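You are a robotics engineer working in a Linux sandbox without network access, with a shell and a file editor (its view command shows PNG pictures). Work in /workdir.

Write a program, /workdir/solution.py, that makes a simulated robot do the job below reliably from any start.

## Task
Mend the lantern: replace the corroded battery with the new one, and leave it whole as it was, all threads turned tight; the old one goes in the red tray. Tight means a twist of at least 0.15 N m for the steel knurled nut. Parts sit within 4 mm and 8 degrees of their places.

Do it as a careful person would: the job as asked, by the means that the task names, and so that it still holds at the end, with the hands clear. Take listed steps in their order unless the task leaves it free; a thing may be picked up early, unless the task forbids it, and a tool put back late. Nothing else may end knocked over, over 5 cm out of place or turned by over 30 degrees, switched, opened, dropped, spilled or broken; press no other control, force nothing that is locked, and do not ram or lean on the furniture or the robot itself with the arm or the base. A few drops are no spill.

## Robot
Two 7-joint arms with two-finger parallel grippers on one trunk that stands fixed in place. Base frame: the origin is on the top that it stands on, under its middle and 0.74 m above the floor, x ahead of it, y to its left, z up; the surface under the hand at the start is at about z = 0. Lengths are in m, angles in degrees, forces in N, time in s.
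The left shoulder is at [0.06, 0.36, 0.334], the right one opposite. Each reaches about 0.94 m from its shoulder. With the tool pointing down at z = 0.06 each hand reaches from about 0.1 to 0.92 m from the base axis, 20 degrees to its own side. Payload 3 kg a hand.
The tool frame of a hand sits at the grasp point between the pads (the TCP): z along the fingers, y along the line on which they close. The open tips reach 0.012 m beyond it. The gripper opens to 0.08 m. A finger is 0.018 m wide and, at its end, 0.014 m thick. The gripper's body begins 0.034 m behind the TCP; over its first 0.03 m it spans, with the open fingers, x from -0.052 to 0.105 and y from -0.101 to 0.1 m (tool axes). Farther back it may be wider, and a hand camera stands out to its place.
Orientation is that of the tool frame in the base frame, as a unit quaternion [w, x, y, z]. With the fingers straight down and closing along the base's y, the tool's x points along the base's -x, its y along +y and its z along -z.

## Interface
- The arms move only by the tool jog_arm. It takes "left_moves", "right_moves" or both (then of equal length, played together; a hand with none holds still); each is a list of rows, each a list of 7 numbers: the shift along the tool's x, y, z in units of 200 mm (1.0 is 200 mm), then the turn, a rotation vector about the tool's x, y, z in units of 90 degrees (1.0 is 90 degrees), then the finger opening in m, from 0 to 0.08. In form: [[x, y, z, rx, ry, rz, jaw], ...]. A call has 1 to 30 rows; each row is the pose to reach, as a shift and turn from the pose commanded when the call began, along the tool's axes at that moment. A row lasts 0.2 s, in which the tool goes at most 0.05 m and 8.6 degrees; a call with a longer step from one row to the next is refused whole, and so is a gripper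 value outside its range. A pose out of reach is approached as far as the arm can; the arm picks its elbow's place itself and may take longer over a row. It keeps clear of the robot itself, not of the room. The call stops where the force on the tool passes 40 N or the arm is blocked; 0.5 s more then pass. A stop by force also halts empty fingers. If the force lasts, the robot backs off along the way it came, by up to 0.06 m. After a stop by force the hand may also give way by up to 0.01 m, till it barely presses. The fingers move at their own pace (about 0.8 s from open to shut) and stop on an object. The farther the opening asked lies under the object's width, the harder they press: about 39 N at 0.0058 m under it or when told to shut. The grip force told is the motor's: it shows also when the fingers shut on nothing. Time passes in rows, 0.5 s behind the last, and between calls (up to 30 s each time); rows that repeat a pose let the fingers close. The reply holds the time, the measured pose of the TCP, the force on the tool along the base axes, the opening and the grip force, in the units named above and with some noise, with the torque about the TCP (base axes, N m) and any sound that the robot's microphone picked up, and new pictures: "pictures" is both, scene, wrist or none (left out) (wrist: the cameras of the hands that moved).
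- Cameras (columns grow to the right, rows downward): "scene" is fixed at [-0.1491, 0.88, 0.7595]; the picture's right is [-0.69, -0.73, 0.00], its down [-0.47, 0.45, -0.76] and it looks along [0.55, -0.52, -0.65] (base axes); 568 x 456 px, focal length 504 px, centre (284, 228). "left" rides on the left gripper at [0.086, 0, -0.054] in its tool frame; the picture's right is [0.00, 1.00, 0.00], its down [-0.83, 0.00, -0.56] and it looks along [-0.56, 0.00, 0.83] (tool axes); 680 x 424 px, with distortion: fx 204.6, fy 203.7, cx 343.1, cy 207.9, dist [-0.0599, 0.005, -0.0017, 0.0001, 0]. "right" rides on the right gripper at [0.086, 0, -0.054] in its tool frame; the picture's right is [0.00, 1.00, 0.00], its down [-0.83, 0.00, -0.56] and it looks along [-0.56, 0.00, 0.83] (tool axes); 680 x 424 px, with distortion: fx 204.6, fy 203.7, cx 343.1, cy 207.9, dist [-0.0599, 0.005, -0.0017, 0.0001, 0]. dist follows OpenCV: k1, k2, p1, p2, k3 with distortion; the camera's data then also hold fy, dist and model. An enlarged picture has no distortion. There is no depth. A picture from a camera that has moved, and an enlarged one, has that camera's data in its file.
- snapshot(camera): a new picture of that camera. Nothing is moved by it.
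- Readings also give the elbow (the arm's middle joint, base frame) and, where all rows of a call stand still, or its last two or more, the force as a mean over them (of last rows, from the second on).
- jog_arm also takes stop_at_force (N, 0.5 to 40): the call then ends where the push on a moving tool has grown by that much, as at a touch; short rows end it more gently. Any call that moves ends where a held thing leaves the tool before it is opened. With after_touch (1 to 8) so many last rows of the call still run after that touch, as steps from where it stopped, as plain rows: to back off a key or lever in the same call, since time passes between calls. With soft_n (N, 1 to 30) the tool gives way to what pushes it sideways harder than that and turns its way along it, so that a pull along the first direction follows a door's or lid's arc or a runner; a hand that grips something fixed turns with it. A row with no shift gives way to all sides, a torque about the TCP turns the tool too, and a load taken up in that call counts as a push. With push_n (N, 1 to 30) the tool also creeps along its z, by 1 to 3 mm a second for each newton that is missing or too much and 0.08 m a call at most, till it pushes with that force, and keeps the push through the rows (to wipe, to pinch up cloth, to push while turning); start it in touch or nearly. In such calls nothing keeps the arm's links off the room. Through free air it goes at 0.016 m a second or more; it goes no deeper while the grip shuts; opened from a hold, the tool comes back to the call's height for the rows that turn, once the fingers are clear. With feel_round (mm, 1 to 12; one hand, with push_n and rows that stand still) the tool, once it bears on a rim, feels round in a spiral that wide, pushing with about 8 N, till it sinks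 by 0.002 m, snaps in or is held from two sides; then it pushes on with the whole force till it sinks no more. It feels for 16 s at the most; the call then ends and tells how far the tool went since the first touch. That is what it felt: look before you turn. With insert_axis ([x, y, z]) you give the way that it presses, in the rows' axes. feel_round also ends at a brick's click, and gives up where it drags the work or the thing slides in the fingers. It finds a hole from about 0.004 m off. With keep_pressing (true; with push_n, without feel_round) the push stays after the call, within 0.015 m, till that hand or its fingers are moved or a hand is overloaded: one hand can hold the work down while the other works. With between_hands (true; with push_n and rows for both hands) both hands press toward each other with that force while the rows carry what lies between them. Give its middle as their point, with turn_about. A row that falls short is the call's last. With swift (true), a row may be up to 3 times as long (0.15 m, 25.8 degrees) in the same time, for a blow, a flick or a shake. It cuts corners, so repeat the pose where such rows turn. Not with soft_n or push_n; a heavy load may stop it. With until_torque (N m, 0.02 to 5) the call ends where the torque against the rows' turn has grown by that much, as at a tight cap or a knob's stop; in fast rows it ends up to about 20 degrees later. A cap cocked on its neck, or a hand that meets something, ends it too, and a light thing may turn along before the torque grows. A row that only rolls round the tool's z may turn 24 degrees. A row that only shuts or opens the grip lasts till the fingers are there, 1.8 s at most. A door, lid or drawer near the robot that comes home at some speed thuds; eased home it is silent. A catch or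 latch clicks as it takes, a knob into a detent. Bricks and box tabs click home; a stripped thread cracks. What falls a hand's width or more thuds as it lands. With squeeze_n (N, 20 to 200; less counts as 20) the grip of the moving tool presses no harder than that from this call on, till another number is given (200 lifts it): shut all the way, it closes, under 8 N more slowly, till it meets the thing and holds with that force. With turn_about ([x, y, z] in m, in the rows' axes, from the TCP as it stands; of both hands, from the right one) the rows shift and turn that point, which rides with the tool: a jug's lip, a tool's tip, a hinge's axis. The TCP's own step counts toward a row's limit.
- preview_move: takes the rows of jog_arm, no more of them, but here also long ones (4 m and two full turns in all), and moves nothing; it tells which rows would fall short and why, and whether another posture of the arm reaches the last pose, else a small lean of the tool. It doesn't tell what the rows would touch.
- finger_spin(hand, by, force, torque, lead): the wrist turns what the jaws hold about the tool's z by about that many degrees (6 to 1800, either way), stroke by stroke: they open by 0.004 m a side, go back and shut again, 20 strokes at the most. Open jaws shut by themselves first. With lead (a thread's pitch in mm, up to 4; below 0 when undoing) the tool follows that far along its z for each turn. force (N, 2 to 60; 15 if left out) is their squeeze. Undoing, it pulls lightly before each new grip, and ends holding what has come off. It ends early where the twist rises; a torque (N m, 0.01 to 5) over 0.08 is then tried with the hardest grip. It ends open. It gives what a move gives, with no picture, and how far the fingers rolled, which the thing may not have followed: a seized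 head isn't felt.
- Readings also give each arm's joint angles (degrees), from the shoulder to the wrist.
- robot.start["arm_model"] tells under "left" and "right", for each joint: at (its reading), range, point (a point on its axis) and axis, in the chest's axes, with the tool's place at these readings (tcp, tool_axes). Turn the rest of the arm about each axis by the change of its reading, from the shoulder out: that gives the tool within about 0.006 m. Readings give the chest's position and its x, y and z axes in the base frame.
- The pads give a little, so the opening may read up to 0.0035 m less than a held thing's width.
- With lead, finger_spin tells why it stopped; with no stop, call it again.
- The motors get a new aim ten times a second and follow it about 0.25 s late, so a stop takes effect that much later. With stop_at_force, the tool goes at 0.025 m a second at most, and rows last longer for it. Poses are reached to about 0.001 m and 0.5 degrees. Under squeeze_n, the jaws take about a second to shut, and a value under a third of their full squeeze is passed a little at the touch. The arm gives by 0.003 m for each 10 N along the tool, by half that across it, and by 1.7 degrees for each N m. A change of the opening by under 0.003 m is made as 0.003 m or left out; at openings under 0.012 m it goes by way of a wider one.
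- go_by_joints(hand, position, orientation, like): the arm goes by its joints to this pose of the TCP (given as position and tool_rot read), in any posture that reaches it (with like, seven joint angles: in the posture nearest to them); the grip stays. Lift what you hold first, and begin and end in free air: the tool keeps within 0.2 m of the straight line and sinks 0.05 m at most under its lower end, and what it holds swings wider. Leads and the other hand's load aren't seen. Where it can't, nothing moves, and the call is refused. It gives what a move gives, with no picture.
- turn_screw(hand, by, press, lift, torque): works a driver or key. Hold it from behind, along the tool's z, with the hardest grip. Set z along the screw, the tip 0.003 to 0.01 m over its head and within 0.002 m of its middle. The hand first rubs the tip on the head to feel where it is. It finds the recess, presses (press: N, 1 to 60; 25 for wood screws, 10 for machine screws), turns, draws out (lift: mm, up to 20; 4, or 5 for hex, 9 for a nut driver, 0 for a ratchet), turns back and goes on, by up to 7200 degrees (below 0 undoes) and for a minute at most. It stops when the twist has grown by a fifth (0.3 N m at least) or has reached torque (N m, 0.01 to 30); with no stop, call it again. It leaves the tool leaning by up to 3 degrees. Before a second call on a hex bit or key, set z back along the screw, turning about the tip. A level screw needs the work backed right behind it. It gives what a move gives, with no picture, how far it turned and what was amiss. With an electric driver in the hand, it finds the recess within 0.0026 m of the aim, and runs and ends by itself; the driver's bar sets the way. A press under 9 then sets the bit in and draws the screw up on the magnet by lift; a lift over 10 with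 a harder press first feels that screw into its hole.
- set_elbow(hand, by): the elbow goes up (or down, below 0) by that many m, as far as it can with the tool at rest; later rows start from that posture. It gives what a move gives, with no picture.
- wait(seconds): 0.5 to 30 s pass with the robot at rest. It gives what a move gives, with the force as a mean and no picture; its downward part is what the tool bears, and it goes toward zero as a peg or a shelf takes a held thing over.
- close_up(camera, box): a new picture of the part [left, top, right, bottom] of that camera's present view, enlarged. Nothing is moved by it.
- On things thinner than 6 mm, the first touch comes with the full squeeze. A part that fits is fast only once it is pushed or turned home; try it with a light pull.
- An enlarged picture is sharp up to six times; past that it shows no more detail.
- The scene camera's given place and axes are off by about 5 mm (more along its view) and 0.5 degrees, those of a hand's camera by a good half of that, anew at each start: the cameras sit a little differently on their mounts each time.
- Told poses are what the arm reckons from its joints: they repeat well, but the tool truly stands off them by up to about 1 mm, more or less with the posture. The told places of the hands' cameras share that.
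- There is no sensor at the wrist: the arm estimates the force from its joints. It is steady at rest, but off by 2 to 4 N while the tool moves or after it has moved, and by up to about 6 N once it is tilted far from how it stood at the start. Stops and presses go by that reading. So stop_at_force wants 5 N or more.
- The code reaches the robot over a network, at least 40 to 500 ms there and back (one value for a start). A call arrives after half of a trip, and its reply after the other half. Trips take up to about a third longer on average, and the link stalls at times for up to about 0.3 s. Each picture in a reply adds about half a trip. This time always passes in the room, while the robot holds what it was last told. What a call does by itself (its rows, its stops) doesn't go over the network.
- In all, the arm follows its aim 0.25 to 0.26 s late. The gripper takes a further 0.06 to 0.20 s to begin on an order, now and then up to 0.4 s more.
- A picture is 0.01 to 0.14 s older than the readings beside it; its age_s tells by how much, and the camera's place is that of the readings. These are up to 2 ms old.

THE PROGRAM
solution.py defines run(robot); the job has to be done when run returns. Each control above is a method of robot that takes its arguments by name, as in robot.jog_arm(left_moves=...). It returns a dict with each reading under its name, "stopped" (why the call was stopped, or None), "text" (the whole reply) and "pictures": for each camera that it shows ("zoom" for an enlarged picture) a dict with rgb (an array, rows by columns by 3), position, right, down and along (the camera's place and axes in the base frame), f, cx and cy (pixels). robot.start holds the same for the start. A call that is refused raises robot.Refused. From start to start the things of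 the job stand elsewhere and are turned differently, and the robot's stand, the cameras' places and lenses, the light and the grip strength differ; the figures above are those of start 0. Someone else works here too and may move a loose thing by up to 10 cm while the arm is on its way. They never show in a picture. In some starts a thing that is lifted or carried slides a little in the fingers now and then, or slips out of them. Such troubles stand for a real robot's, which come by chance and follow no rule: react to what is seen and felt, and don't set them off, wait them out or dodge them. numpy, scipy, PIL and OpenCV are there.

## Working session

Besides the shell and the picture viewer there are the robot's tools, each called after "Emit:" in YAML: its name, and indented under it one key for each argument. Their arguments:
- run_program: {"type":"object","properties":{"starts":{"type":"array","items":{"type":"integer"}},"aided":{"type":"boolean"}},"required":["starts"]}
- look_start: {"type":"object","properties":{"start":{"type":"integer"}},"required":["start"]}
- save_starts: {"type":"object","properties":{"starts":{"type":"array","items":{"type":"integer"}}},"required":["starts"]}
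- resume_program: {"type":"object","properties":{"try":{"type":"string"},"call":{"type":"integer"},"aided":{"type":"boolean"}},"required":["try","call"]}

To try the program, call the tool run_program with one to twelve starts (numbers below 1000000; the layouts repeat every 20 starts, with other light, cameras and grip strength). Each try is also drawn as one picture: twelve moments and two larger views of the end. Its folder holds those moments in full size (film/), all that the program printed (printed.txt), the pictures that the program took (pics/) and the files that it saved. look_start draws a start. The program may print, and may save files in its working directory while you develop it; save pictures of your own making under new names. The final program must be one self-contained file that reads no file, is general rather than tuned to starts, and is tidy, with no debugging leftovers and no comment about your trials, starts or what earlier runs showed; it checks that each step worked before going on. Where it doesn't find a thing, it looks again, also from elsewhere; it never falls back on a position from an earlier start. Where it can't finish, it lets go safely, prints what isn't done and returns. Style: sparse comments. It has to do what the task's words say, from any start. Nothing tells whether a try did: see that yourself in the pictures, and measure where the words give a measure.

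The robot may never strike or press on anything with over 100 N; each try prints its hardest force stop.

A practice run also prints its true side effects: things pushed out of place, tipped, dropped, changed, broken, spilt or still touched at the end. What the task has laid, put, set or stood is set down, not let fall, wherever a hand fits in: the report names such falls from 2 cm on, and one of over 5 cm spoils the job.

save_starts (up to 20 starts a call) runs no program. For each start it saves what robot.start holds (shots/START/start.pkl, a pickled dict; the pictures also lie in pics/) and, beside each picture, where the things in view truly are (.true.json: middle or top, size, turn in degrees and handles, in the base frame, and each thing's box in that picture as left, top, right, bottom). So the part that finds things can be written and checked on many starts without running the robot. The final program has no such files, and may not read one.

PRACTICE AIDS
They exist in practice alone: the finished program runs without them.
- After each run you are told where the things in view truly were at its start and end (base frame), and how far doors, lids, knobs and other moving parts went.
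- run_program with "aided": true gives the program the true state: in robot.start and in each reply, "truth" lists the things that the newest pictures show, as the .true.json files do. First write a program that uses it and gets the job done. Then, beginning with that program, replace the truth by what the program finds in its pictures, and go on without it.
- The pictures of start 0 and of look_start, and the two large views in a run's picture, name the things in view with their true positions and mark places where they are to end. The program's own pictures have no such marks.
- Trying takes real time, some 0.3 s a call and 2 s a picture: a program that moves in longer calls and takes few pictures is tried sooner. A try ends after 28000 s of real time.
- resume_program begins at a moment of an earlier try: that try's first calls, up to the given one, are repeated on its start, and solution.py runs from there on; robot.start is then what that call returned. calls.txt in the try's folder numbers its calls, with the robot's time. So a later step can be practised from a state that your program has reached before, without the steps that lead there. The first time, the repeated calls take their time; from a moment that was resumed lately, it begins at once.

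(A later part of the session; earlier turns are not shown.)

```bash
cd /workdir && cat src/bench.py src/plan.py src/look.py
```

```text
class Bench:
    """Heights of all that stands on the bench, carved from where the pictures show its bare top."""
    CELL, LEVEL, LEVELS = 0.005, 0.01, 28

    def __init__(self, views, shoulder, chest, known):
        self.cells = grid(shoulder[:2] + [0.3, 0.0], (0.36, 0.55), self.CELL, 0.0)
        self.height = np.full(self.cells.shape[:2], self.LEVELS * self.LEVEL, np.float32)
        for z in np.arange(self.LEVELS)[::-1] * self.LEVEL:
            self.height[np.max([lookup(v.bare, v.project(self.cells + UP * z)) for v in views], 0) > 0.55] = z
        explained = np.max([self.cover(*thing) for thing in known], 0) > 0
        near = ndimage.binary_dilation(explained, iterations=14)
        explained[near] |= ~np.any([v.unhidden(self.cells[near], known) for v in views], 0)
        self.height[ndimage.distance_transform_edt(~explained) < 4] = 0
        for column, radius, height in ((shoulder, 0.11, 0.01), (shoulder, 0.075, 0.28), (chest, 0.09, 0.08)):
            self.height[np.linalg.norm((self.cells - column)[..., :2], axis=2) < radius] = height

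    def index(self, points):
        return tuple(np.clip((points[..., k] - self.cells[0, 0, k]) / self.CELL + 0.5, 0, size - 1).astype(np.int32)
                     for k, size in enumerate(self.height.shape))

    def cover(self, shape, pose):
        height = np.zeros_like(self.height)
        for _, points in shape.pieces:
            corners = pose.place(points / 1000)
            piece = np.zeros_like(height)
            outline = cv2.convexHull(np.stack(self.index(corners)[::-1], -1).astype(np.int32))
            cv2.fillConvexPoly(piece, outline, float(corners[:, 2].max()))
            height = np.maximum(height, piece)
        return height

    def is_open(self, points):
        return ndimage.minimum_filter(self.height, 7)[self.index(points)] < 0.015

    def room(self, things):
        """A function that tells how near a set of points comes to anything as high as they."""
        height = np.max([self.height, *[self.cover(*thing) for thing in things]], 0)
        layers = [(height <= max(z - 0.002, 0)).astype(np.uint8) for z in np.arange(0, 0.3, 0.0025)]
        gaps = (np.minimum([cv2.distanceTransform(layer, cv2.DIST_L2, 5) for layer in layers], 40) - 0.5) * self.CELL

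        def gap(points):
            level, (i, j) = np.clip(points[..., 2] / 0.0025, 0, len(layers) - 1).astype(np.int32), self.index(points)
            return gaps.take((level * gaps.shape[1] + i) * gaps.shape[2] + j).min(-1)
        return gap


def cramp(room):
    return np.where(room < 0.002, np.inf, 1000 * np.maximum(0.03 - room, 0) ** 2 + 5 * (room < 0.003))


def cheapest(options, finish):
    """Options are (cost, ...), and finish gives (further cost, ...) for one; returns the least sum with what goes with it."""
    best = (np.inf,)
    for cost, *option in sorted(options, key=itemgetter(0)):
        if cost >= best[0]:
            break
        further, *result = finish(*option)
        best = min(best, (cost + further, *result), key=itemgetter(0))
    return best


def best_of(costs, poses):
    return (costs.min(), poses[costs.argmin()]) if len(costs) else (np.inf, None)


def chosen(best, complaint):
    if best[0] == np.inf:
        raise Trouble(complaint)
    return best[1] if len(best) == 2 else best[1:]


class Scene:
    """What is known of the things, and the choice of places and grips with room for the arm."""

    def __init__(self, arm):
        self.arm, self.bench, self.tried = arm, None, []
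        sides = [(0, 90), (90, 90), (0, 180)]
        self.body = Part('lantern', BODY)
        self.carrying = [Grip(UP * 0.162, down(90, pitch), 0.016, pitch / 5000, 0.022) for pitch in range(25, 46, 5)]
        self.old, self.new = (
            Part(name, BATTERY, 360, (0, 0.005), Grip(UP * 0.0995, down(0), 0.047), sides,
                 [('x', 47, (0, 0, 50), (0, 15, 42)), ('y', 47, (0, 0, 50), (15, 0, 42))])
            for name in ('corroded battery', 'new battery'))
        self.bridge = Part('contact bridge', BRIDGE, 180, (0, 0.105), Grip(UP * 0.0145, down(0), 0.0194), sides,
                           [('y', 19.4, (0, 0, 6), (38, 0, 6)), ('z', 12, (0, 0, 6), (38, 4, 0))])
        self.hood = Part('hood', HOOD, 180, (0, 0.078), Grip(UP * 0.04, down(0), 0.058), sides,
                         [('y', 58, (0, 0, 23.5), (44, 0, 15)), ('z', 47, (0, 0, 23.5), (46, 22, 0))])
        self.handle = Part('handle', HANDLE, 180, (0, 0.125), Grip(UP * 0.038, down(90), 0.016),
                           [(0, 140), (58.5, 87), (-58.5, 87), (0, 180)],
                           [('x', 16, (0, 0, 37), (0, 30, 0)), ('y', 23.7, (0, 0, 3), (42, 0, 0))])
        self.nuts = [Part('nut', NUT, 20, (x * STUD / 1000, 0.131), Grip(UP * 0.016, down(0), 0.0215, play=0.0075),
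                          [(0, 90), (0, 180)], [('y', 21.5, (0, 0, 7.5), (0, 0, 3.5)), ('z', 14, (0, 0, 7), (0, 0, 0))]) for x in (-1, 1)]
        self.tray = Part('red tray', TRAY, 90)
        self.mounted = [self.old, self.bridge, self.hood, self.handle, *self.nuts]
        self.parts = [self.body, *self.mounted, self.new, self.tray]
        self.whole = joined(self.body, self.hood, self.handle, *self.nuts)

    def things(self, *without):
        return [(HOLLOW_TRAY if part is self.tray else part.shape, part.pose)
                for part in self.parts if part.pose and part not in without]

    def put_lantern(self, pose):
        for part in self.mounted:
            part.pose = pose @ (self.body.pose.inverse() @ part.pose if part.pose else part.seat)
        self.body.pose = pose

    def put(self, part, pose):
        if part is self.body:
            self.put_lantern(pose)
        else:
            part.pose = max(part.alike(pose), key=lambda alike: np.vdot(alike.R, (part.pose or pose).R))

    def seat(self, part):
        return (self.body.pose @ part.seat).raised(part.proud)

    def seated(self, part):
        off = self.seat(part).inverse() @ part.pose
        return part in self.mounted and np.linalg.norm(off.p) < 0.0035 and off.R[2, 2] > 0.998

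    def in_tray(self, part):
        return np.abs(self.tray.pose.local(part.middle)[:2]).max() < 0.045

    def room(self, *without):
        return self.bench.room(self.things(*without))

    def handy(self, p):
        """Whether the arm works there without stretching low or coming close to the trunk."""
        away = p - self.arm.shoulder
        return (p[..., 1] > 0.08) & (heading(away) > -50) & (np.linalg.norm(away[..., :2], axis=-1) < 0.5)

    def effort(self, gap, tool, opening, spare=0.004):
        """The cost of bringing the tool there: cramped, unhandy, tried before, or out of reach."""
        way = (tool, tool.backed(HOVER))
        cost = cramp(np.min([gap(self.arm.underside(pose, opening)) for pose in way], 0))
        cost += ~self.handy(tool.p)
        for other in self.tried:
            cost += (np.linalg.norm(tool.p - other.p, axis=-1) < 0.03) & (np.sum(tool.R * other.R, (-1, -2)) > 2.9)
        return np.where(np.all([self.arm.reaches(pose, spare) for pose in way], 0) & (cost < 8), cost, np.inf)

    def spots(self, gap, places, yaws, cloud, tools):
        """The poses on the places that have room for a cloud of points and for the tool's poses with it, and their costs."""
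        spots = every(places[gap(places[:, None]) > 0.01], [turn('z', yaw) for yaw in yaws])
        spots = spots[np.all([self.arm.reaches(spots @ tool) for tool, _ in tools], 0)]
        costs = cramp(gap(spots.place(cloud)) - 0.004)
        for tool, opening in tools:
            spots, costs = spots[costs < np.inf], costs[costs < np.inf]
            costs = np.maximum(costs, self.effort(gap, spots @ tool, opening, 0.008))
        return spots[costs < np.inf], costs[costs < np.inf]

    def parking(self, part, hold, opening, to_go=np.inf):
        """A cost, and the part's pose as it is let go and as it then lies: in the open, and nearer to its plain grip."""
        gap = self.bench.room([*self.things(part), (FILLING, self.tray.pose)])
        places = self.bench.cells[::3, ::3]
        places = places[self.handy(places)]

        def lay(release, rest, takings):
            spots, costs = self.spots(gap, places, range(0, 360, 20), rest.place(part.shape.cloud), [(release @ hold, opening)])
            costs += 3 * np.sum((spots.p - self.body.pose.p) ** 2, 1) - 0.003 * np.sum((spots @ release).R * part.pose.R, (1, 2))
            cost, *spot = cheapest(takings, lambda grip: best_of(
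                costs + self.effort(gap, spots @ rest @ grip, grip.opening, 0.008), spots))
            return cost - takings[0][0], [pose @ way for pose in spot for way in (release, rest)]

        nearer = [[taking for taking in takings if taking[0] < max(to_go, 1)] for takings in part.takings]
        return cheapest([(cost + takings[0][0], release, rest, takings) for rest, takings in zip(part.rests, nearer) if takings
                         for cost, release in part.releases(rest, hold, opening)], lay)

    def free_place(self, part, hold, opening):
        return chosen(self.parking(part, hold, opening), f'no free place for the {part.name}')

    def in_reach(self, part):
        """The best ways to lay hold of a part: cost, pose, grip, and the index of a grip that lifts it.

        A nut is taken to stand as suits the grip. A skewed grip only turns the part.
        """
        gap, options = self.room(part), []
        for skew in (0, 15, -15, 30, -30):
            for pose in part.alike(part.pose) if part in self.nuts else [part.pose]:
                costs = part.taking(pose) + part.to_go + (REGRASP + abs(skew) / 30) * bool(skew)
                grips = part.grips.skewed(part.shape, pose, skew) if skew else part.grips
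                usable = (costs < np.inf) & (grips.opening < 0.08)
                tools = pose @ grips[usable]
                costs[usable] += self.effort(gap, tools, grips.opening[usable]) - np.sum(tools.R * self.arm.tool.R, (1, 2)) / 400
                options += [(costs[k], pose, grips[k], None if skew else k) for k in foremost(np.where(usable, costs, np.inf), grips, 8)]
            options = sorted(options, key=itemgetter(0))[:8]
            if options and options[0][0] < REGRASP:
                break
        return options

    def next_grip(self, part):
        """The grip that leads soonest to the plain one, and where it is to set the part down, if anywhere."""
        def finish(pose, grip, k):
            if k is None or k == 0 and part.stands:
                return 0.0, pose, grip if k is None else part.grip, None
            cost, *place = self.parking(part, grip, grip.opening, part.to_go[k])
            return max(cost + REGRASP - part.to_go[k], 0), pose, grip, *place
        part.pose, grip, place = chosen(cheapest(self.in_reach(part), finish), f'the {part.name} is out of reach')
        return grip, place

    def lantern_grip(self, *poses):
        gap = self.room(self.body, *self.mounted)
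        return chosen(cheapest([(grip.cost, grip) for grip in self.carrying],
                               lambda grip: (max(self.effort(gap, pose @ grip, grip.opening) for pose in poses), grip)),
                      'no grip on the lantern is in reach')

    def work_place(self, hold, loose):
        """Where the upright hand reaches the whole lantern, with a free way there and room round a loose part."""
        gap, start = self.room(self.body, *self.mounted), self.body.pose
        tools = [(hold, hold.opening)] + [(part.seat @ part.grip, part.grip.opening) for part in (self.old, self.handle)]
        tools += [(nut.seat @ nut.grip.turned(side * STROKE), nut.grip.opening) for nut in self.nuts for side in (-1, 1)]
        places = grid(start.p + [0.08, 0, 0], (0.14, 0.2), 0.01, 0.0).reshape(-1, 3)
        spots, costs = self.spots(gap, places, start.yaw + np.arange(-60, 61, 10), self.whole.cloud, tools)
        costs += np.linalg.norm(spots.p - start.p, axis=1) + 0.0005 * np.abs(wrap(heading(spots.R[..., 0]) - start.yaw))

        def finish(pose):
            way = np.array([gap((tool @ hold.inverse()).place(self.whole.cloud))
                            for tool in self.arm.steps([start @ hold, pose @ hold], 0.015)]).clip(0.003)
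            beside = np.linalg.norm((pose.place(BODY.cloud) - loose.middle)[:, :2], axis=1).min()
            return np.mean(cramp(way)) + cramp(2 * way.min()) + 3 * (way.min() == 0.003) + 50 * max(0.12 - beside, 0) ** 2, pose
        return chosen(cheapest([(costs[k], spots[k]) for k in costs.argsort()[:600]], finish),
                      'no free place to work on the lantern')

    def tray_place(self, part, hold, opening):
        """The old battery's pose as it is let go in the tray, leaning no more than reach demands, and as it then stands."""
        gap = self.room(part)
        places = every(self.tray.pose.place(grid((0, 0), (0.02, 0.02), 0.01, 0.004).reshape(-1, 3)), [np.eye(3)])
        outward = turn('z', heading(self.tray.pose.p - self.arm.shoulder))[:, 1]

        def finish(lean, yaw):
            release = part.shape.lying(spin(outward * np.radians(lean)) @ turn('z', yaw))
            cost, place = best_of(self.effort(gap, places @ release @ hold, opening, 0.008)
                                  + np.linalg.norm(places.p - self.tray.pose.p, axis=1), places)
            return cost, place @ release, place @ standing(*release.p[:2], 0, yaw)
        return chosen(cheapest([(0.01 * lean + 0.0001 * abs(wrap(yaw - part.pose.yaw)), lean, yaw)
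                                for lean, yaw in product(range(0, 17, 2), range(0, 360, 15))], finish),
                      'the tray is out of reach')


class Watcher(Scene):
    """Keeps the scene up to date with the left hand's camera."""
    HIGH = 0.33

    def __init__(self, robot):
        super().__init__(Arm(robot, 'left'))
        self.robot, self.lens, self.missing = robot, Lens(), []
        self.wide = View(robot.start['pictures']['left'], self.lens)
        self.eye = self.arm.tool.inverse() @ self.wide.told
        self.foot = self.arm.shoulder * [1, 1, 0]
        self.area = self.foot + [0.2, 0.05, 0]

    def picture(self, *things):
        """The hand camera's view, enlarged on the things if any are given."""
        hand = [(hand_shape(self.arm.width), self.arm.tool)]
        if not things:
            return View(self.robot.snapshot(camera='left')['pictures']['left'], self.lens, hand)
        self.wide.told, size = self.arm.tool @ self.eye, self.wide.size
        uv = np.clip(self.wide.project(np.vstack([pose.place(shape.corners) for shape, pose in things])), 0, size)
        half = size * np.clip(np.max((np.ptp(uv, axis=0) + 40) / size), 0.2, 0.95) / 2
        middle = np.clip((uv.min(0) + uv.max(0)) / 2, half, size - half)
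        box = np.concatenate([middle - half, middle + half]).round().astype(int).tolist()
        return View(self.robot.close_up(camera='left', box=box)['pictures']['zoom'], self.lens, hand)

    def clear_right_arm(self):
        Arm(self.robot, 'right').go(Pose([0.36, -0.42, 0.42], down(0)), arc=True)

    def rise(self):
        self.arm.go(self.arm.aim.at_least(self.HIGH))

    def look_from(self, tool, *things):
        if abs(self.arm.joints[0]) > 140:
            self.arm.go(self.arm.aim.at_least(0.4))
            self.arm.unwind()
        self.arm.go(self.arm.aim.at_least(self.HIGH), tool, arc=True)
        return self.picture(*things)

    def lose(self, part):
        self.missing.append(part)
        raise Trouble(f'the {part.name} is not where it was')

    def survey(self):
        stands = ((0.28, 0.22, 30, 25), (0.3, -0.06, -15, 25), (0.3, -0.3, 50, 0), (0.48, 0.04, -175, 0), (0.3, 0.33, -100, 0))
        views = [self.look_from(Pose(self.foot + [x, y, self.HIGH], down(yaw, pitch))) for x, y, yaw, pitch in stands]
        ground = grid(self.area + [0.04, 0, 0], (0.15, 0.3), 0.005, 0.0)
        self.lens.cast = np.nanmedian([lookup(chroma(v.smooth), v.project(ground), np.nan) for v in views], (0, 1, 2)) - BENCH
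        for part in (self.body, self.new, self.tray):
            found = self.candidates(part, views[:2], self.area, (0.2, 0.33), part.rests[:1])
            if found and found[0][1] > 0.4:
                self.put(part, found[0][2])
            else:
                self.find(part)
            if part is self.body:
                self.put_lantern(fit(self.whole, part.pose, views, reach=0.006, calibrate=True)[0])
        self.bench = Bench(views, self.arm.shoulder, self.robot.start['chest position'], self.things())

    def looks_of(self, part):
        """The part's shape with all that is mounted on it, and the other things."""
        along = [self.body, *self.mounted] if part is self.body else [part]
        return joined(*along) if along[1:] else part.shape, self.things(*along)

    def candidates(self, part, views, centre, half, rests):
        shape, others = self.looks_of(part)
        guesses = [(score - 0.1 * k, guess) for rest in rests for k, (score, guess)
                   in enumerate(search(shape, rest, views, centre, half, others, part.period, self.bench))]
        return sorted((judge(shape, guess, views, others) for _, guess in sorted(guesses, key=itemgetter(0))[-7:]),
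                      key=itemgetter(0), reverse=True)

    def look_round(self, centre, half, height):
        """Views from three sides on a patch of the bench."""
        views, thing = [], (Shape([('casing', box(half * 1000, half * 1000, (0, height * 1000)))]), Pose(centre * [1, 1, 0]))
        for yaw in heading(centre - self.foot) + np.array([-170, -50, 70]):
            away = (centre - self.foot - turn('z', yaw)[:, 0] * 0.07) * [1, 1, 0]
            away *= np.clip(1, 0.3 / np.linalg.norm(away), min(0.6 / np.linalg.norm(away), 0.48 / max(away[0], 0.1)))
            views.append(self.look_from(Pose(self.foot + away + UP * self.HIGH, down(yaw)), thing))
        return views

    def examine(self, part, guess):
        """Whether close views show the part near the guess, at rest or leaning on something; if so, note how it lies."""
        shape, others = self.looks_of(part)
        place = guess.place(shape.middle)
        views = self.look_round(place, 0.9 * shape.radius, place[2] + shape.radius)
        score, share, pose = (self.candidates(part, views, place, (0.025, 0.025), part.rests) or [(0, 0, None)])[0]
        if share < 0.55 and part not in (self.body, self.tray):
            askew = max((judge(shape, pose, views, others, FREE) for pose in search_askew(shape, views, place)),
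                        key=itemgetter(0))
            if askew[0] > max(0.3, 1.3 * score):
                score, share, pose = askew
        if share > 0.45:
            self.put(part, pose)
        return share > 0.45

    def find(self, part):
        """Look for a part from above, ever farther round its last place."""
        centre = part.middle if part.pose else self.area
        for half in (0.13, 0.2, 0.35):
            tried = []
            for _, _, guess in self.candidates(part, self.look_round(centre, half, 0.1), centre, (half, half), part.rests):
                place = guess.place(part.shape.middle)
                if len(tried) < 3 and all(np.linalg.norm(place - other) > 0.03 for other in tried):
                    tried.append(place)
                    if self.examine(part, guess):
                        return
        raise Trouble(f'the {part.name} is nowhere to be seen')

    def watch(self):
        """Notice if the bare bench shows where a thing should stand."""
        view = self.picture()
        for part in (self.new, self.tray, self.hood):
            if part not in self.mounted and part.stands:
                points = part.shape.from_above(part.pose)[0]
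                shown = view.inside(view.project(points)) & view.unhidden(points, self.things(part))
                if shown.mean() > 0.5 and lookup(view.bare, view.project(points[shown])).mean() > 0.5:
                    self.lose(part)

    def fit_lantern(self, view, *guesses):
        shell = [part for part in (self.hood, self.handle) if part in self.mounted]
        shape = joined(self.body, *shell) if shell else BODY
        others = self.things(self.body, *shell)
        guesses = guesses or (self.body.pose, aligned(shape, self.body.pose, [view], others))
        pose, share = best_fit(shape, guesses, view, others=others)
        if share < 0.35:
            self.lose(self.body)
        self.put_lantern(pose)

    def see(self, part):
        """Measure the part's place anew, from near by."""
        on_lantern = part is self.body or part in self.mounted
        view = self.picture((part.shape, part.pose), *[(BODY, self.body.pose)] * on_lantern)
        if on_lantern:
            self.fit_lantern(view)
        if part is not self.body:
            others = self.things(part)
            pose, share = best_fit(part.shape, (part.pose, aligned(part.shape, part.pose, [view], others)), view, others=others)
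            if share < 0.4:
                self.lose(part)
            self.put(part, pose)
        if part is self.new and part.pose.R[2, 2] > 0.9:
            part.pose = max((part.pose @ standing(0, 0, 0, yaw) for yaw in range(0, 360, 90)),
                            key=lambda pose: likeness(BATTERY.from_above(pose), [view])[0])

    def see_on_studs(self, part):
        """Whether a part that fell is on the lantern, at its seat or stuck above it."""
        seat = self.seat(part)
        view = self.picture((part.shape, seat), (BODY, self.body.pose))
        guesses = [seat.raised(height) for height in np.arange(0, min(STUD_TOP - seat.p[2], 0.075) + 0.004, 0.006)]
        pose, share = best_fit(part.shape, guesses, view, STUCK, self.things(part))
        if share > 0.45:
            part.pose = pose
        return share > 0.45
```

```bash
cd /workdir && cat src/camera.py src/shape.py src/trace.py src/x6.py
```

```text
COLOURS = ('green', 'orange', 'red', 'dark', 'steel', 'casing', 'bench', 'tape')
BENCH = np.array([-0.055, 0.115])


def ramp(value, zero, one):
    return np.clip((value - zero) / (one - zero), 0, 1)


def chroma(rgb):
    return -np.diff(np.log(rgb + 8), axis=-1)


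class Lens:
    """What is learnt about a camera: how it sits off its told place, and its colour cast."""

    def __init__(self):
        self.mount, self.cast = np.zeros(6), np.zeros(2)


class View:
    def __init__(self, picture, lens, hidden_by=()):
        self.rgb = np.array(picture['rgb'][..., :3], np.float32)
        self.smooth = cv2.GaussianBlur(self.rgb, (0, 0), 0.8)
        self.size = np.array(self.rgb.shape[1::-1])
        axes = np.array([picture['right'], picture['down'], picture['along']], float)
        self.told = Pose(picture['position'], Rotation.from_matrix(axes.T).as_matrix())
        self.focal = np.array([picture['f'], picture.get('fy') or picture['f']], float)
        self.centre = np.array([picture['cx'], picture['cy']], float)
        self.dist = np.array(picture.get('dist', np.zeros(5)), float)
        self.lens, self.hidden_by = lens, list(hidden_by)

    @cached_property
    def colours(self):
        """How much each pixel looks like each of COLOURS."""
        level = self.smooth.mean(2)
        rg, gb = np.moveaxis(chroma(self.smooth) - self.lens.cast, 2, 0)
        tint = np.hypot(rg, gb)
        off_bench = np.hypot((gb - rg - BENCH[1] + BENCH[0]) / 2, (rg + gb - BENCH.sum()) / 2.5)
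        bench = ramp(off_bench, 0.055, 0.025) * ramp(level, 50, 75)
        green = ramp(rg, -0.15, -0.32)
        return np.array([
            green,
            ramp(rg, 0.2, 0.4) * ramp(gb - 0.4 * rg, -0.03, 0.1),
            ramp(rg, 0.25, 0.5) * ramp(gb - 0.4 * rg, 0.05, -0.08),
            ramp(level, 160, 60) * ramp(tint, 0.4, 0.2) * (1 - bench),
            np.maximum(ramp(level, 70, 110) * ramp(tint, 0.25, 0.12) * ramp(gb - rg, 0.14, 0.07), ramp(level, 215, 240)),
            np.maximum(ramp(tint, 0.35, 0.2) * (1 - bench), green),
            bench,
            ramp(gb - rg, 0.15, 0.25) * ramp(rg + gb, 0.1, 0.2) * ramp(rg, -0.15, -0.08) * ramp(level, 50, 75)], np.float32)

    @cached_property
    def bare(self):
        level = self.smooth.mean(2)
        spotless = ramp(level / (cv2.morphologyEx(level, cv2.MORPH_CLOSE, np.ones((13, 13))) + 1), 0.6, 0.8)
        return cv2.erode(cv2.medianBlur(self.colours[-2] + self.colours[-1], 5) * spotless, np.ones((3, 3)))

    def camera(self, extra=0.0):
        d = self.lens.mount + extra
        return self.told @ Pose(d[:3], spin(d[3:]))

    def project(self, points, extra=0.0):
        q = self.camera(extra).local(points)
        depth = np.maximum(q[..., 2], 1e-4)
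        x, y = q[..., 0] / depth, q[..., 1] / depth
        k1, k2, p1, p2, k3 = self.dist
        r = np.minimum(x * x + y * y, 9.0)
        gain = 1 + r * (k1 + r * (k2 + r * k3))
        uv = np.stack([x * gain + 2 * p1 * x * y + p2 * (r + 2 * x * x),
                       y * gain + p1 * (r + 2 * y * y) + 2 * p2 * x * y], -1)
        return np.clip(uv * self.focal + self.centre, -1e4, 1e4)

    def inside(self, uv, margin=2):
        return np.all((uv > margin) & (uv < self.size - 1 - margin), -1)

    def unhidden(self, points, things):
        eye, seen = self.camera().p, np.ones(len(points), bool)
        for shape, pose in [*things, *self.hidden_by]:
            seen &= ~shape.hides(pose.local(points), pose.local(eye))
        return seen


def lookup(image, uv, outside=0.0):
    flat = uv.astype(np.float32).reshape(-1, uv.shape[-2], 2)
    out = cv2.remap(image, flat, None, cv2.INTER_LINEAR, borderValue=(outside,) * 4)
    return out.reshape(uv.shape[:-1] + image.shape[2:])


def grid(centre, half, cell, z):
    x = centre[0] + np.arange(-half[0], half[0] + cell / 2, cell)
    y = centre[1] + np.arange(-half[1], half[1] + cell / 2, cell)
    return np.stack(np.broadcast_arrays(x[:, None], y[None, :], z), -1)


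def box(x, y, z, corner=0.0):
    """Corner points in mm; x and y are half sizes or ranges, z is a range."""
    spans = [(-s, s) if np.isscalar(s) else s for s in (x, y, z)]
    rounding = [(1, 0, 0), (0, 1, 0), (0, 0, 1), (.707, .707, 0), (.707, 0, .707), (0, .707, .707)]
    return np.unique([[spans[k][s[k]] + (2 * s[k] - 1) * corner * (d[k] - 1) for k in range(3)]
                      for s in np.ndindex(2, 2, 2) for d in rounding], axis=0)


def ring(x, radius, z, n=24):
    a = np.arange(n) * 2 * np.pi / n
    return np.stack([x + radius * np.cos(a), radius * np.sin(a), np.full(n, float(z))], -1)


def lathe(x, *profile):
    return np.vstack([ring(x, radius, z) for radius, z in profile])


def patch(x, y, z):
    return np.array([[x[0], -y, z], [x[1], -y, z], [x[1], y, z], [x[0], y, z]], float)


def spread(a, b, counts):
    """So many points along each of the lines from a to b, and the line that each lies on."""
    ends = np.cumsum(counts)
    at = np.arange(ends[-1])
    k = np.searchsorted(ends, at)
    return k, b[k] + (a - b)[k] * ((ends[k] - at) / counts[k])[:, None]


class Shape:
    """Convex pieces (colour, points in mm), and outlines on level faces with their colour on the left."""

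    def __init__(self, pieces, marks=()):
        self.pieces, self.marks, self.planes, edges, tints = pieces, marks, [], [], []
        for colour, points in pieces:
            hull = ConvexHull(points / 1000)
            self.planes.append(np.unique(hull.equations.round(6), axis=0))
            for i, k in np.ndindex(len(hull.simplices), 3):
                j = hull.neighbors[i, k]
                m, n = hull.equations[[i, j], :3]
                if j > i and m @ n < 0.9999:
                    edges.append([*hull.points[np.delete(hull.simplices[i], k)], m, n, (m + n) / 2])
                    tints.append(COLOURS.index(colour))
        for colour, points in marks:
            facing = UP if points[0, 2] > 0 else -UP
            for a, b in zip(points / 1000, np.roll(points, -1, 0) / 1000):
                edges.append([a, b, facing, facing, np.cross(b - a, UP) / np.linalg.norm(b - a)])
                tints.append(COLOURS.index(colour))
        self.a, self.b, self.m, self.n, self.out = np.array(edges).transpose(1, 0, 2)
        self.tint, self.bend = np.array(tints), np.sum(self.m * self.n, 1)
        self.corners = np.vstack([points for _, points in pieces]) / 1000
        self.middle = (self.corners.min(0) + self.corners.max(0)) / 2
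        self.radius = np.linalg.norm(self.corners - self.middle, axis=1).max()

    def lying(self, R):
        """The pose that is turned by R and touches the bench, with its middle over the origin."""
        return Pose([*-R[:2] @ self.middle, -np.min(self.corners @ R[2])], R)

    def hides(self, points, eye):
        hidden = np.zeros(len(points), bool)
        for planes in self.planes:
            start = points @ planes[:, :3].T + planes[:, 3] + 0.0002
            rise = (eye - points) @ planes[:, :3].T
            t = -start / np.where(np.abs(rise) < 1e-12, 1e-12, rise)
            hidden |= np.where(rise < 0, t, 0).max(1, initial=0) < np.where(rise >= 0, t, 1).min(1, initial=1)
        return hidden

    @cached_property
    def cloud(self):
        points = np.linspace(self.a, self.b, 11).reshape(-1, 3)
        points = np.vstack([points * [k, k, 1] for k in (1, 0.5, 0)])
        return points[np.unique((points / 0.012).round(), axis=0, return_index=True)[1]]

    def top(self, pose, points):
        """The height of the upper side at each point's place, and its colour (-1: the shape is not there)."""
        height, tint = np.zeros(points.shape[:-1]), np.full(points.shape[:-1], -1)
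        for (colour, _), planes in zip(self.pieces, self.planes):
            slope = planes[:, :3] @ pose.R[2]
            slope[np.abs(slope) < 1e-6] = 1e-9
            z = -(pose.local(points * [1, 1, 0]) @ planes[:, :3].T + planes[:, 3]) / slope
            top = np.where(slope > 0, z, 9).min(-1)
            higher = top > np.maximum(np.where(slope < 0, z, -9).max(-1), height)
            height[higher], tint[higher] = top[higher], COLOURS.index(colour)
        return height, tint

    def from_above(self, pose):
        """Points on the upper side with their colours, and points just beside the shape."""
        corners = pose.place(self.corners)
        low, high = corners.min(0), corners.max(0)
        cell = np.sqrt(np.prod((high - low)[:2])) / 14
        points = grid((low + high) / 2, (high - low) / 2 + 2.5 * cell, cell, 0.0)
        points[..., 2], tint = self.top(pose, points)
        own = pose.local(points)
        for colour, outline in self.marks:
            a = outline / 1000
            left = np.cross(np.roll(a, -1, 0) - a, own[..., None, :] - a)[..., 2] > 0
            tint[left.all(2) & (np.abs(own[..., 2] - a[0, 2]) < 0.002)] = COLOURS.index(colour)
        gap, nearest = ndimage.distance_transform_edt(tint < 0, return_indices=True)
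        points[..., 2] = points[tuple(nearest)][..., 2]
        return points[tint >= 0], tint[tint >= 0], points[(gap > 1.2) & (gap < 2.3)]

    def facing(self, eye):
        """Which edges show from the eye, and which of them are creases."""
        first, second = (eye @ normal.T > np.sum(self.a * normal, 1) for normal in (self.m, self.n))
        crease = first & second & (self.bend < 0.5)
        return (first != second) | crease | (first & (self.bend == 1)), crease

    def outline(self, pose, view, spacing, others=()):
        """Points on the edges in view, the outward way in the picture, and the colour that ends there (-1: none)."""
        shown, crease = self.facing(pose.local(view.camera().p))
        shown = np.flatnonzero(shown)
        a, b = pose.place(self.a[shown]), pose.place(self.b[shown])
        k, points = spread(a, b, np.linalg.norm(view.project(a) - view.project(b), axis=1).clip(1e-6, 600) / spacing)
        uv = view.project(points)
        across = (view.project(points + (b - a)[k] * 0.01) - uv)[:, ::-1] * [-1, 1]
        outward = view.project(points + self.out[shown[k]] @ pose.R.T * 1e-4) - uv
        across *= (np.sign(np.sum(across * outward, 1)) / (np.linalg.norm(across, axis=1) + 1e-12))[:, None]
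        keep = view.inside(uv) & view.unhidden(points, [(self, pose), *others])
        return points[keep], across[keep], np.where(crease, -1, self.tint)[shown[k]][keep]


def nearest_edges(view, uv, across, tint, reach):
    """For each point the offset in pixels to the likeliest edge across it, and a weight for that."""
    offsets = np.arange(-reach - 3, reach + 3.1, 0.5)
    line = uv[:, None] + offsets[:, None] * across[:, None]
    side = across[:, None, ::-1] * [-1, 1]
    profile = sum(lookup(view.smooth, line + k * side) for k in (-1.2, 0, 1.2)) / 3
    slope = np.linalg.norm(profile[:, 6:-4] - profile[:, 4:-6], axis=2)
    before, here, after = slope[:, :-2], slope[:, 1:-1], slope[:, 2:]
    strength = here / (profile[:, 6:-6].mean(2) + 40)
    agrees = np.zeros_like(here)
    for k in set(tint) - {-1}:
        colour = lookup(view.colours[k], line[tint == k])
        agrees[tint == k] = colour[:, 1:-11] - colour[:, 11:-1]
    peak = (here > before) & (here >= after) & (strength > 0.025) & view.inside(line[:, 6:-6])
    worth = peak * strength / (strength + 0.1) * np.clip(0.25 + agrees, 0.03, 1)
    offsets = offsets[6:-6]
    k = np.argmax(worth * np.exp(-0.5 * (offsets / (0.7 * reach)) ** 2), 1)
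    i = np.arange(len(uv))
    bow = np.minimum(before - 2 * here + after, -1e-6)[i, k]
    return offsets[k] + np.clip(0.25 * (before - after)[i, k] / bow, -0.5, 0.5), worth[i, k]


FLAT = np.diag([0.02, 0.02, 0, 0, 0, 0.3])
FREE = np.diag([0.01, 0.01, 0.01, 0.3, 0.3, 0.3])
SLID = np.diag([0, 0, 0.005, 0, 0, 0])
STUCK = np.diag([0.001, 0.001, 0.02, 0.05, 0.05, 0.02])
MOUNT = np.array([0.003, 0.003, 0.003, 0.006, 0.006, 0.006])


def fit(shape, pose, views, doubt=FLAT, others=(), reach=0.004, calibrate=False):
    """Move the pose till the shape's edges lie on the pictures'; returns it and the share that do."""
    moved, share, lens = np.zeros(6), 0.0, views[0].lens
    for stage in (1, 1, 0.7, 0.5, 0.35, 0.25, 0.15, 0.1, 0, 0):
        H, g = np.eye(12), -np.concatenate([moved, lens.mount / MOUNT * calibrate])
        hits, total = 0.0, 1e-9
        for view in views:
            scale = view.focal[0] / np.linalg.norm(pose.place(shape.corners.mean(0)) - view.camera().p)
            span = int(np.clip(reach * stage * scale, 2, 30))
            points, across, tint = shape.outline(pose, view, 3, others)
            if len(points) < 5:
                continue
            uv = view.project(points)
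            offset, worth = nearest_edges(view, uv, across, tint, span)
            shifts = [view.project(pose.nudged(d * 1e-3).place(pose.local(points))) for d in doubt.T]
            shifts += [view.project(points, d * 1e-3) for d in np.diag(MOUNT)] if calibrate else [uv] * 6
            J = np.sum((np.array(shifts) - uv) * across, 2).T * 1e3
            weight = worth / (1 + (offset / (0.35 * span)) ** 2) / span
            H += J.T @ (J * weight[:, None])
            g += J.T @ (offset * weight)
            hits += np.sum((worth > 0) & (np.abs(offset) < max(1.0, 0.0005 * scale)))
            total += len(points)
        step = np.linalg.solve(H, g)
        pose, moved, share = pose.nudged(doubt @ step[:6]), moved + step[:6], hits / total
        lens.mount += step[6:] * MOUNT
    return pose, share


def best_fit(shape, guesses, view, doubt=FLAT, others=(), reach=0.004):
    best = (None, -1.0)
    for guess in guesses:
        best = max(best, fit(shape, guess, [view], doubt, others, reach), key=lambda found: found[1])
        if best[1] > 0.8:
            break
    return best


def aligned(shape, pose, views, others, reach=0.01):
    """The pose, shifted along the bench and turned a little, at which the most edges lie on the pictures' edges."""
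    middle = Pose(pose.place(shape.middle))
    turns = [middle.turned(angle) @ middle.inverse() for angle in (0, -4, 4)]
    shifts, score = grid((0, 0), (reach, reach), reach / 5, 0.0).reshape(-1, 3), np.zeros((3, 121))
    for view in views:
        scale = view.focal[0] / np.linalg.norm(middle.p - view.camera().p)
        points, across, tint = shape.outline(pose, view, max(3, scale / 400), others)
        if len(points):
            uv = view.project(np.array([turned.place(points) for turned in turns])[:, None] + shifts[:, None])
            inner, outer = (uv + side * across * max(1.2, scale * reach / 7) for side in (-1, 1))
            step = np.linalg.norm(lookup(view.smooth, inner) - lookup(view.smooth, outer), axis=-1)
            agrees = np.zeros_like(step)
            for k in set(tint) - {-1}:
                agrees[..., tint == k] = np.subtract(*(lookup(view.colours[k], at[:, :, tint == k]) for at in (inner, outer)))
            score += np.sum(step / (step + 25) * np.clip(0.5 + agrees, 0, 1), -1)
    i, j = np.unravel_index(score.argmax(), score.shape)
    return Pose(shifts[j]) @ turns[i] @ pose


def likeness(sight, views, R=np.eye(3), places=np.zeros((1, 3))):
    """How well the colours seen agree with a shape's sight from above, turned by R and moved to each of the places."""
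    points, tint, beside = sight
    kinds, counts = np.unique(tint, return_counts=True)
    scores, weights = [], []
    for view in views:
        uv = view.project(places[:, None] + points @ R.T)
        shares = [lookup(view.colours[k], uv[:, tint == k]).mean(1) for k in kinds]
        spill = lookup(view.colours[kinds[counts.argmax()]], view.project(places[:, None] + beside @ R.T)).mean(1)
        inner = np.exp(np.average(np.log(np.array(shares) + 0.05), 0, np.sqrt(counts)))
        scores.append(inner * (1 - 0.8 * spill))
        weights.append(view.inside(uv).mean(1) ** 2)
    return np.sum(np.multiply(scores, weights), 0) / (np.sum(weights, 0) + 0.3)


def search(shape, rest, views, centre, half, others, period, bench=None):
    """The likeliest poses of the shape resting that way within half of the centre, on the bench or on the others."""
    sight = points, tint, _ = shape.from_above(rest)
    cell = min(np.ptp(points[:, :2], axis=0).min() / 6, 0.008)
    places = grid(centre, half, cell, 0.0)
    places[..., 2] = np.max([places[..., 2], *[other.top(pose, places)[0] for other, pose in others]], 0)
    key = points[tint == tint.min()]
    seen = [lookup(v.colours[tint.min()], v.project(places + UP * np.median(key[:, 2])), np.nan) for v in views]
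    away = ndimage.distance_transform_edt(np.nansum(np.subtract(seen, 0.5), 0) <= 0) * cell
    places = places[(away < np.hypot(*key[:, :2].T).min() + 1.5 * cell) & (bench.is_open(places) if bench else True)]
    for twin in (pose.place(shape.middle) for other, pose in others if other is shape):
        places = places[np.linalg.norm((places - twin)[:, :2], axis=1) > 4 * cell]
    places = places[::len(places) // 3000 + 1]
    period = period if abs(rest.R[2, 2]) > 0.99 else 360
    yaws = np.arange(0, period, max(12, 60 * cell / np.abs(points[:, :2]).max()))
    scores = np.array([likeness(sight, views, turn('z', yaw), places) for yaw in yaws]) if len(places) else np.zeros(1)
    found = []
    while len(found) < 4 and scores.max() > 0.2:
        i, j = np.unravel_index(scores.argmax(), scores.shape)
        found.append((scores.max(), standing(*places[j], yaws[i]) @ rest))
        scores[np.ix_(np.abs(wrap(yaws - yaws[i], period)) < 30, np.linalg.norm(places - places[j], axis=1) < 0.02)] = 0
    return found


def on_edges(shape, poses, view, width):
    """For each of a stack of poses, how well its outline lies within width of edges of its colour."""
    length = np.linalg.norm(shape.b - shape.a, axis=1)
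    k, points = spread(shape.a, shape.b, 100 * length / length.sum())
    eyes = np.einsum('ni,nij->nj', view.camera().p - poses.p, poses.R)
    shown, crease = (flags[:, k] for flags in shape.facing(eyes))
    across = np.cross((shape.b - shape.a)[k], eyes[:, None] - points)
    across *= (width * np.sign(np.sum(across * shape.out[k], -1)) / np.linalg.norm(across, axis=-1))[..., None]
    sides = [view.project(poses.place(points + side * across)) for side in (-1, 1)]
    step = np.linalg.norm(np.subtract(*(lookup(view.smooth, uv) for uv in sides)), axis=-1)
    inner, outer = (lookup(view.colours[shape.tint[0]], uv) for uv in sides)
    return np.average(inner * step / (step + 25) * (1 - 0.5 * outer * ~crease) * view.inside(sides[1]), 1, shown)


def search_askew(shape, views, centre):
    """The likeliest pose of the shape turned anyhow near the centre, and that pose upside down."""
    rng, half = np.random.default_rng(0), min(shape.radius, 0.03)
    middles = centre * [1, 1, 0] + rng.uniform([-half, -half, 0], [half, half, 0.16], (30000, 3))
    odds = np.prod([lookup(view.colours[shape.tint[0]], view.project(middles)) + 0.1 for view in views], 0)
    middles, turns = rng.choice(middles, 10000, p=odds / odds.sum()), Rotation.random(10000, rng).as_matrix()
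    for width in np.geomspace(0.16, 0.03, 9):
        poses = Pose(middles - turns @ shape.middle, turns)
        score = np.sum([on_edges(shape, poses, view, width * shape.radius) for view in views], 0)
        sunk = poses.p[:, 2] + np.min(turns[:, 2] @ shape.corners.T, 1) < -2 * width * shape.radius
        best = np.repeat(np.argsort(sunk - score / len(views))[:200], 10)
        middles = rng.normal(middles[best], 0.6 * width * shape.radius)
        turns = spin(rng.normal(0, 0.8 * width, middles.shape)) @ turns[best]
    return [poses[best[0]] @ Pose(shape.middle, turn('x', angle)) @ Pose(-shape.middle) for angle in (0, 180)]


def judge(shape, guess, views, others, doubt=FLAT):
    """A score from edges and colours, the share of edges found, and the pose after a fit."""
    pose, share = fit(shape, aligned(shape, guess, views, others) if doubt is FLAT else guess, views, doubt, others, 0.006)
    return share * likeness(shape.from_above(pose), views)[0], share, pose


import pickle, json, time, traceback, sys
TR = open('trace.txt', 'w', buffering=1)
QUIET = False
def tr(*a): print(*a, file=TR)
np.set_printoptions(precision=4, suppress=True, linewidth=200)
STATE = dict(n=0, t=0, truth={}, job=None, pic=0, fits=[])
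WATCH = ('orange lantern', 'new battery', 'lantern hood', 'lantern handle', 'steel knurled nut', 'red tray', 'corroded', 'contact', 'leaflet', 'red bolt', 'long valve', 'blue gauge')
def tilt_of(R): return np.degrees(np.arccos(np.clip(R[2, 2], -1, 1)))
class Proxy:
    def __init__(s, robot): s._r = robot; s.start = robot.start; s.Refused = robot.Refused
    def __getattr__(s, name):
        f = getattr(s._r, name)
        def call(**kw):
            rep = f(**kw); STATE['n'] += 1; STATE['t'] = rep.get('time', STATE['t'])
            extra = [l for l in rep['text'].split('\n') if not l.startswith(('time', 'left_', 'right_', 'chest')) and 'joints allow' not in l and l.strip()]
            opts = {k: v for k, v in kw.items() if not k.endswith('moves')}
            if name in ('snapshot', 'close_up'):
                STATE['pic'] = STATE['n']; STATE['last'] = list(rep['pictures'].values())[0]
                tr('  #%d %s' % (STATE['n'], name), opts.get('box', ''))
            elif 'left_position' in rep:
                w, x, y, z = rep['left_tool_rot']; R = Rotation.from_quat([x, y, z, w]).as_matrix()
                tr('  #%d t%.0f %s%d' % (STATE['n'], STATE['t'], name[:3], len(kw.get('left_moves', []))), opts or '', rep['left_position'], 'yaw %.1f tilt %.1f' % (wrap(yaw_of(R)), 180 - tilt_of(R)), 'f', rep['left_ft_force'], 'tz', rep['left_ft_torque'][2], 'w', rep['left_width'], 'q', np.round(rep['left_joint angles'][:3]).astype(int), ('STOP ' + str(rep['stopped'])[:60]) if rep['stopped'] else '', ' | '.join(l for l in extra if not l.startswith('stopped')))
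            else: tr('  #%d %s' % (STATE['n'], name), ' | '.join(extra))
            if name in ('snapshot', 'close_up'):
                now = {}; STATE.setdefault('alltruth', []).append([t for t in rep.get('truth', []) if 'centre' in t])
                for t in rep.get('truth', []):
                    if any(k in t['name'] for k in WATCH) and 'centre' in t: now.setdefault(t['name'], []).append((*t['centre'], t['yaw'], t['tilt']))
                    new = [e for e in v if e not in STATE['truth'].get(k, [])[-3:]]
                    if new: tr('      T', k, *new); STATE['truth'][k] = STATE['truth'].get(k, [])[-2:] + new if k in ('leaflet', 'steel knurled nut') else new
            return rep
        return call
def shape_name(shape):
    return next((k for k, v in globals().items() if v is shape), {6: 'HOODED', 11: 'LIDDED', 13: 'WHOLE'}.get(len(shape.pieces), 'OTHER'))
_fit = fit
def note_fit(by, shape, pose, out, share, views, others, calibrate=False):
    tr('    fit', shape_name(shape), by, out.p, 'yaw %.1f tilt %.1f' % (out.yaw, tilt_of(out.R)), 'moved', (1000 * (out.p - pose.p)).round(1), '%.1f' % wrap(out.yaw - pose.yaw), 'share %.2f' % share, ('mount %s' % (views[0].lens.mount * 1000).round(1)) if calibrate else '')
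    STATE['fits'].append(dict(call=STATE['n'], by=by, shape=shape_name(shape), start=(pose.p, pose.R), out=(out.p, out.R), share=share, mount=views[0].lens.mount.copy(), cast=views[0].lens.cast.copy(),
                              others=[(shape_name(s), p.p, p.R) for s, p in others], views=[getattr(v, 'call', None) for v in views], hands=[getattr(v, 'hand', None) for v in views]))
def fit(shape, pose, views, *a, **kw):
    out, share = _fit(shape, pose, views, *a, **kw)
    by = sys._getframe(1).f_code.co_name
    if by not in ('judge', '_best_fit', 'best_fit'): note_fit(by, shape, pose, out, share, views, kw.get('others', a[1] if len(a) > 1 else ()), kw.get('calibrate'))
    return out, share
_best_fit = best_fit
def best_fit(shape, guesses, view, *a, **kw):
    out, share = _best_fit(shape, guesses, view, *a, **kw)
    note_fit(sys._getframe(1).f_code.co_name, shape, guesses[0], out, share, [view], kw.get('others', a[1] if len(a) > 1 else ()))
    return out, share
_cands = Job.candidates
def _c(self, part, views, centre, half, rests):
    t = time.process_time(); out = _cands(self, part, views, centre, half, rests)
    def which(p): return int(np.argmax([r.R[2] @ p.R[2] for r in part.rests]))
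    tr('    cands', part.name, 'half', half[0], '%.1fs' % (time.process_time() - t), *['[%.2f %.2f r%d %s]' % (a, b, which(p), (p.place(part.shape.middle) * 1000).round().astype(int)) for a, b, p in out[:4]])
    STATE.setdefault('finds', []).append(dict(call=STATE['n'], part=self.parts.index(part), views=[v.call for v in views], hands=[v.hand for v in views], centre=centre, half=half, mount=self.lens.mount.copy(), cast=self.lens.cast.copy(),
        poses=[p.pose and (p.pose.p, p.pose.R) for p in self.parts], mounted=[self.parts.index(p) for p in self.mounted], truth=STATE.get('alltruth', [])[-3:]))
    return out
Job.candidates = _c
_next_grip = Job.next_grip
def _bg(self, part):
    t = time.process_time(); g, place = _next_grip(self, part)
    tool = part.pose @ g
    tr('    grip', 'plain' if g is part.grip else 'regrasp' if place else 'skew', (g.p * 1000).round(), 'w %.4f' % g.width, 'lean %.0f' % (180 - tilt_of(tool.R)), 'effort %.2f' % self.effort(self.room(part), tool, g.opening), '%.1fs' % (time.process_time() - t))
    if place: note_place(self, part, *place, g, g.opening, t)
    return g, place
Job.next_grip = _bg
def note_place(self, part, rel, rest, hold, opening, t):
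    tool = rel @ hold
    tr('    parking', rest.p, 'rest', int(np.argmax([r.R[2] @ rest.R[2] for r in part.rests])), 'tip %.0f' % rel.apart(rest)[1], 'lean %.0f' % (180 - tilt_of(tool.R)), 'cz %.1f' % (rest @ hold).R[2, 1], 'effort %.2f' % self.effort(self.room(part), tool, opening), '%.1fs' % (time.process_time() - t))
_parking = Job.free_place
def _pk(self, part, hold, opening):
    t = time.process_time(); place = _parking(self, part, hold, opening); note_place(self, part, *place, hold, opening, t)
    return place
Job.free_place = _pk
def traced(name):
    f = getattr(Job, name)
    def g(self, *a, **kw):
        if name != 'picture': tr(name.upper(), *[x.name for x in a if isinstance(x, Part)], 't%.0f' % STATE['t'])
        out = f(self, *a, **kw)
        if name == 'picture': out.call = STATE['n']; out.hand = (self.arm.width, self.arm.tool.p, self.arm.tool.R)
        return out
    setattr(Job, name, g)
for _n in 'wrench picture survey calibrate move_lantern return_lantern take_off park pick_up put_on screw_on set_down find recover free_hand see_on_studs remove refit discard examine set_right lift square_up give_up'.split():
    if hasattr(Job, _n): traced(_n)
_see_hold = Job.see_hold
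def _sh(self):
    before = self.hold
    _see_hold(self)
    tr('    slide', ((self.hold.p - before.p) * 1000).round(1))
Job.see_hold = _sh
_init = Job.__init__
def _i(self, robot): _init(self, robot); STATE['job'] = self
Job.__init__ = _i
_tinit = Exception.__init__
def _t(self, *a): _tinit(self, *a); tr('!!', type(self).__name__, *a); QUIET or print('!! #%d' % STATE['n'], str(a[0])[:60])
Trouble.__init__ = _t
_run = run
def run(robot):
    try: _run(Proxy(robot))
    except Exception: tr(traceback.format_exc()); print(traceback.format_exc()[-600:])
    finally:
        pickle.dump(STATE['fits'], open('fits.pkl', 'wb')); pickle.dump(STATE.get('finds', []), open('finds.pkl', 'wb')); STATE['job'].bench and pickle.dump(STATE['job'].bench.height, open('height.pkl', 'wb')); print('t=%.0f calls=%d' % (STATE['t'], STATE['n']))


QUIET = True
RNG = np.random.default_rng()
_jog = Arm.jog
SLIPS = []
def _slipjog(self, rows, pressing=False, **options):
    job = STATE['job']; part = job.held
    callers = [sys._getframe(k).f_code.co_name for k in range(1, 5)]
    if part and part is not job.body and 'travel' in callers and not options and len(rows) > 2 and job.grip is part.grip and sum(p is part for p in SLIPS) < 1 and RNG.random() < 0.4:
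        high = [k for k, (pose, _) in enumerate(rows) if (pose @ job.hold).p[2] > 0.06]
        if high:
            k = high[int(len(high) * RNG.random() ** 2)]; SLIPS.append(part)
            tr('DROP', part.name, 'row', k, 'of', len(rows), (rows[k][0] @ job.hold).p)
            _jog(self, rows[:k + 1] + [(pose, job.grip.width + 0.008) for pose, _ in (rows + rows[-1:])[k + 1:k + 2]])
            self.grip(0.0)
            raise Trouble('slip')
    return _jog(self, rows, pressing, **options)
Arm.jog = _slipjog
```

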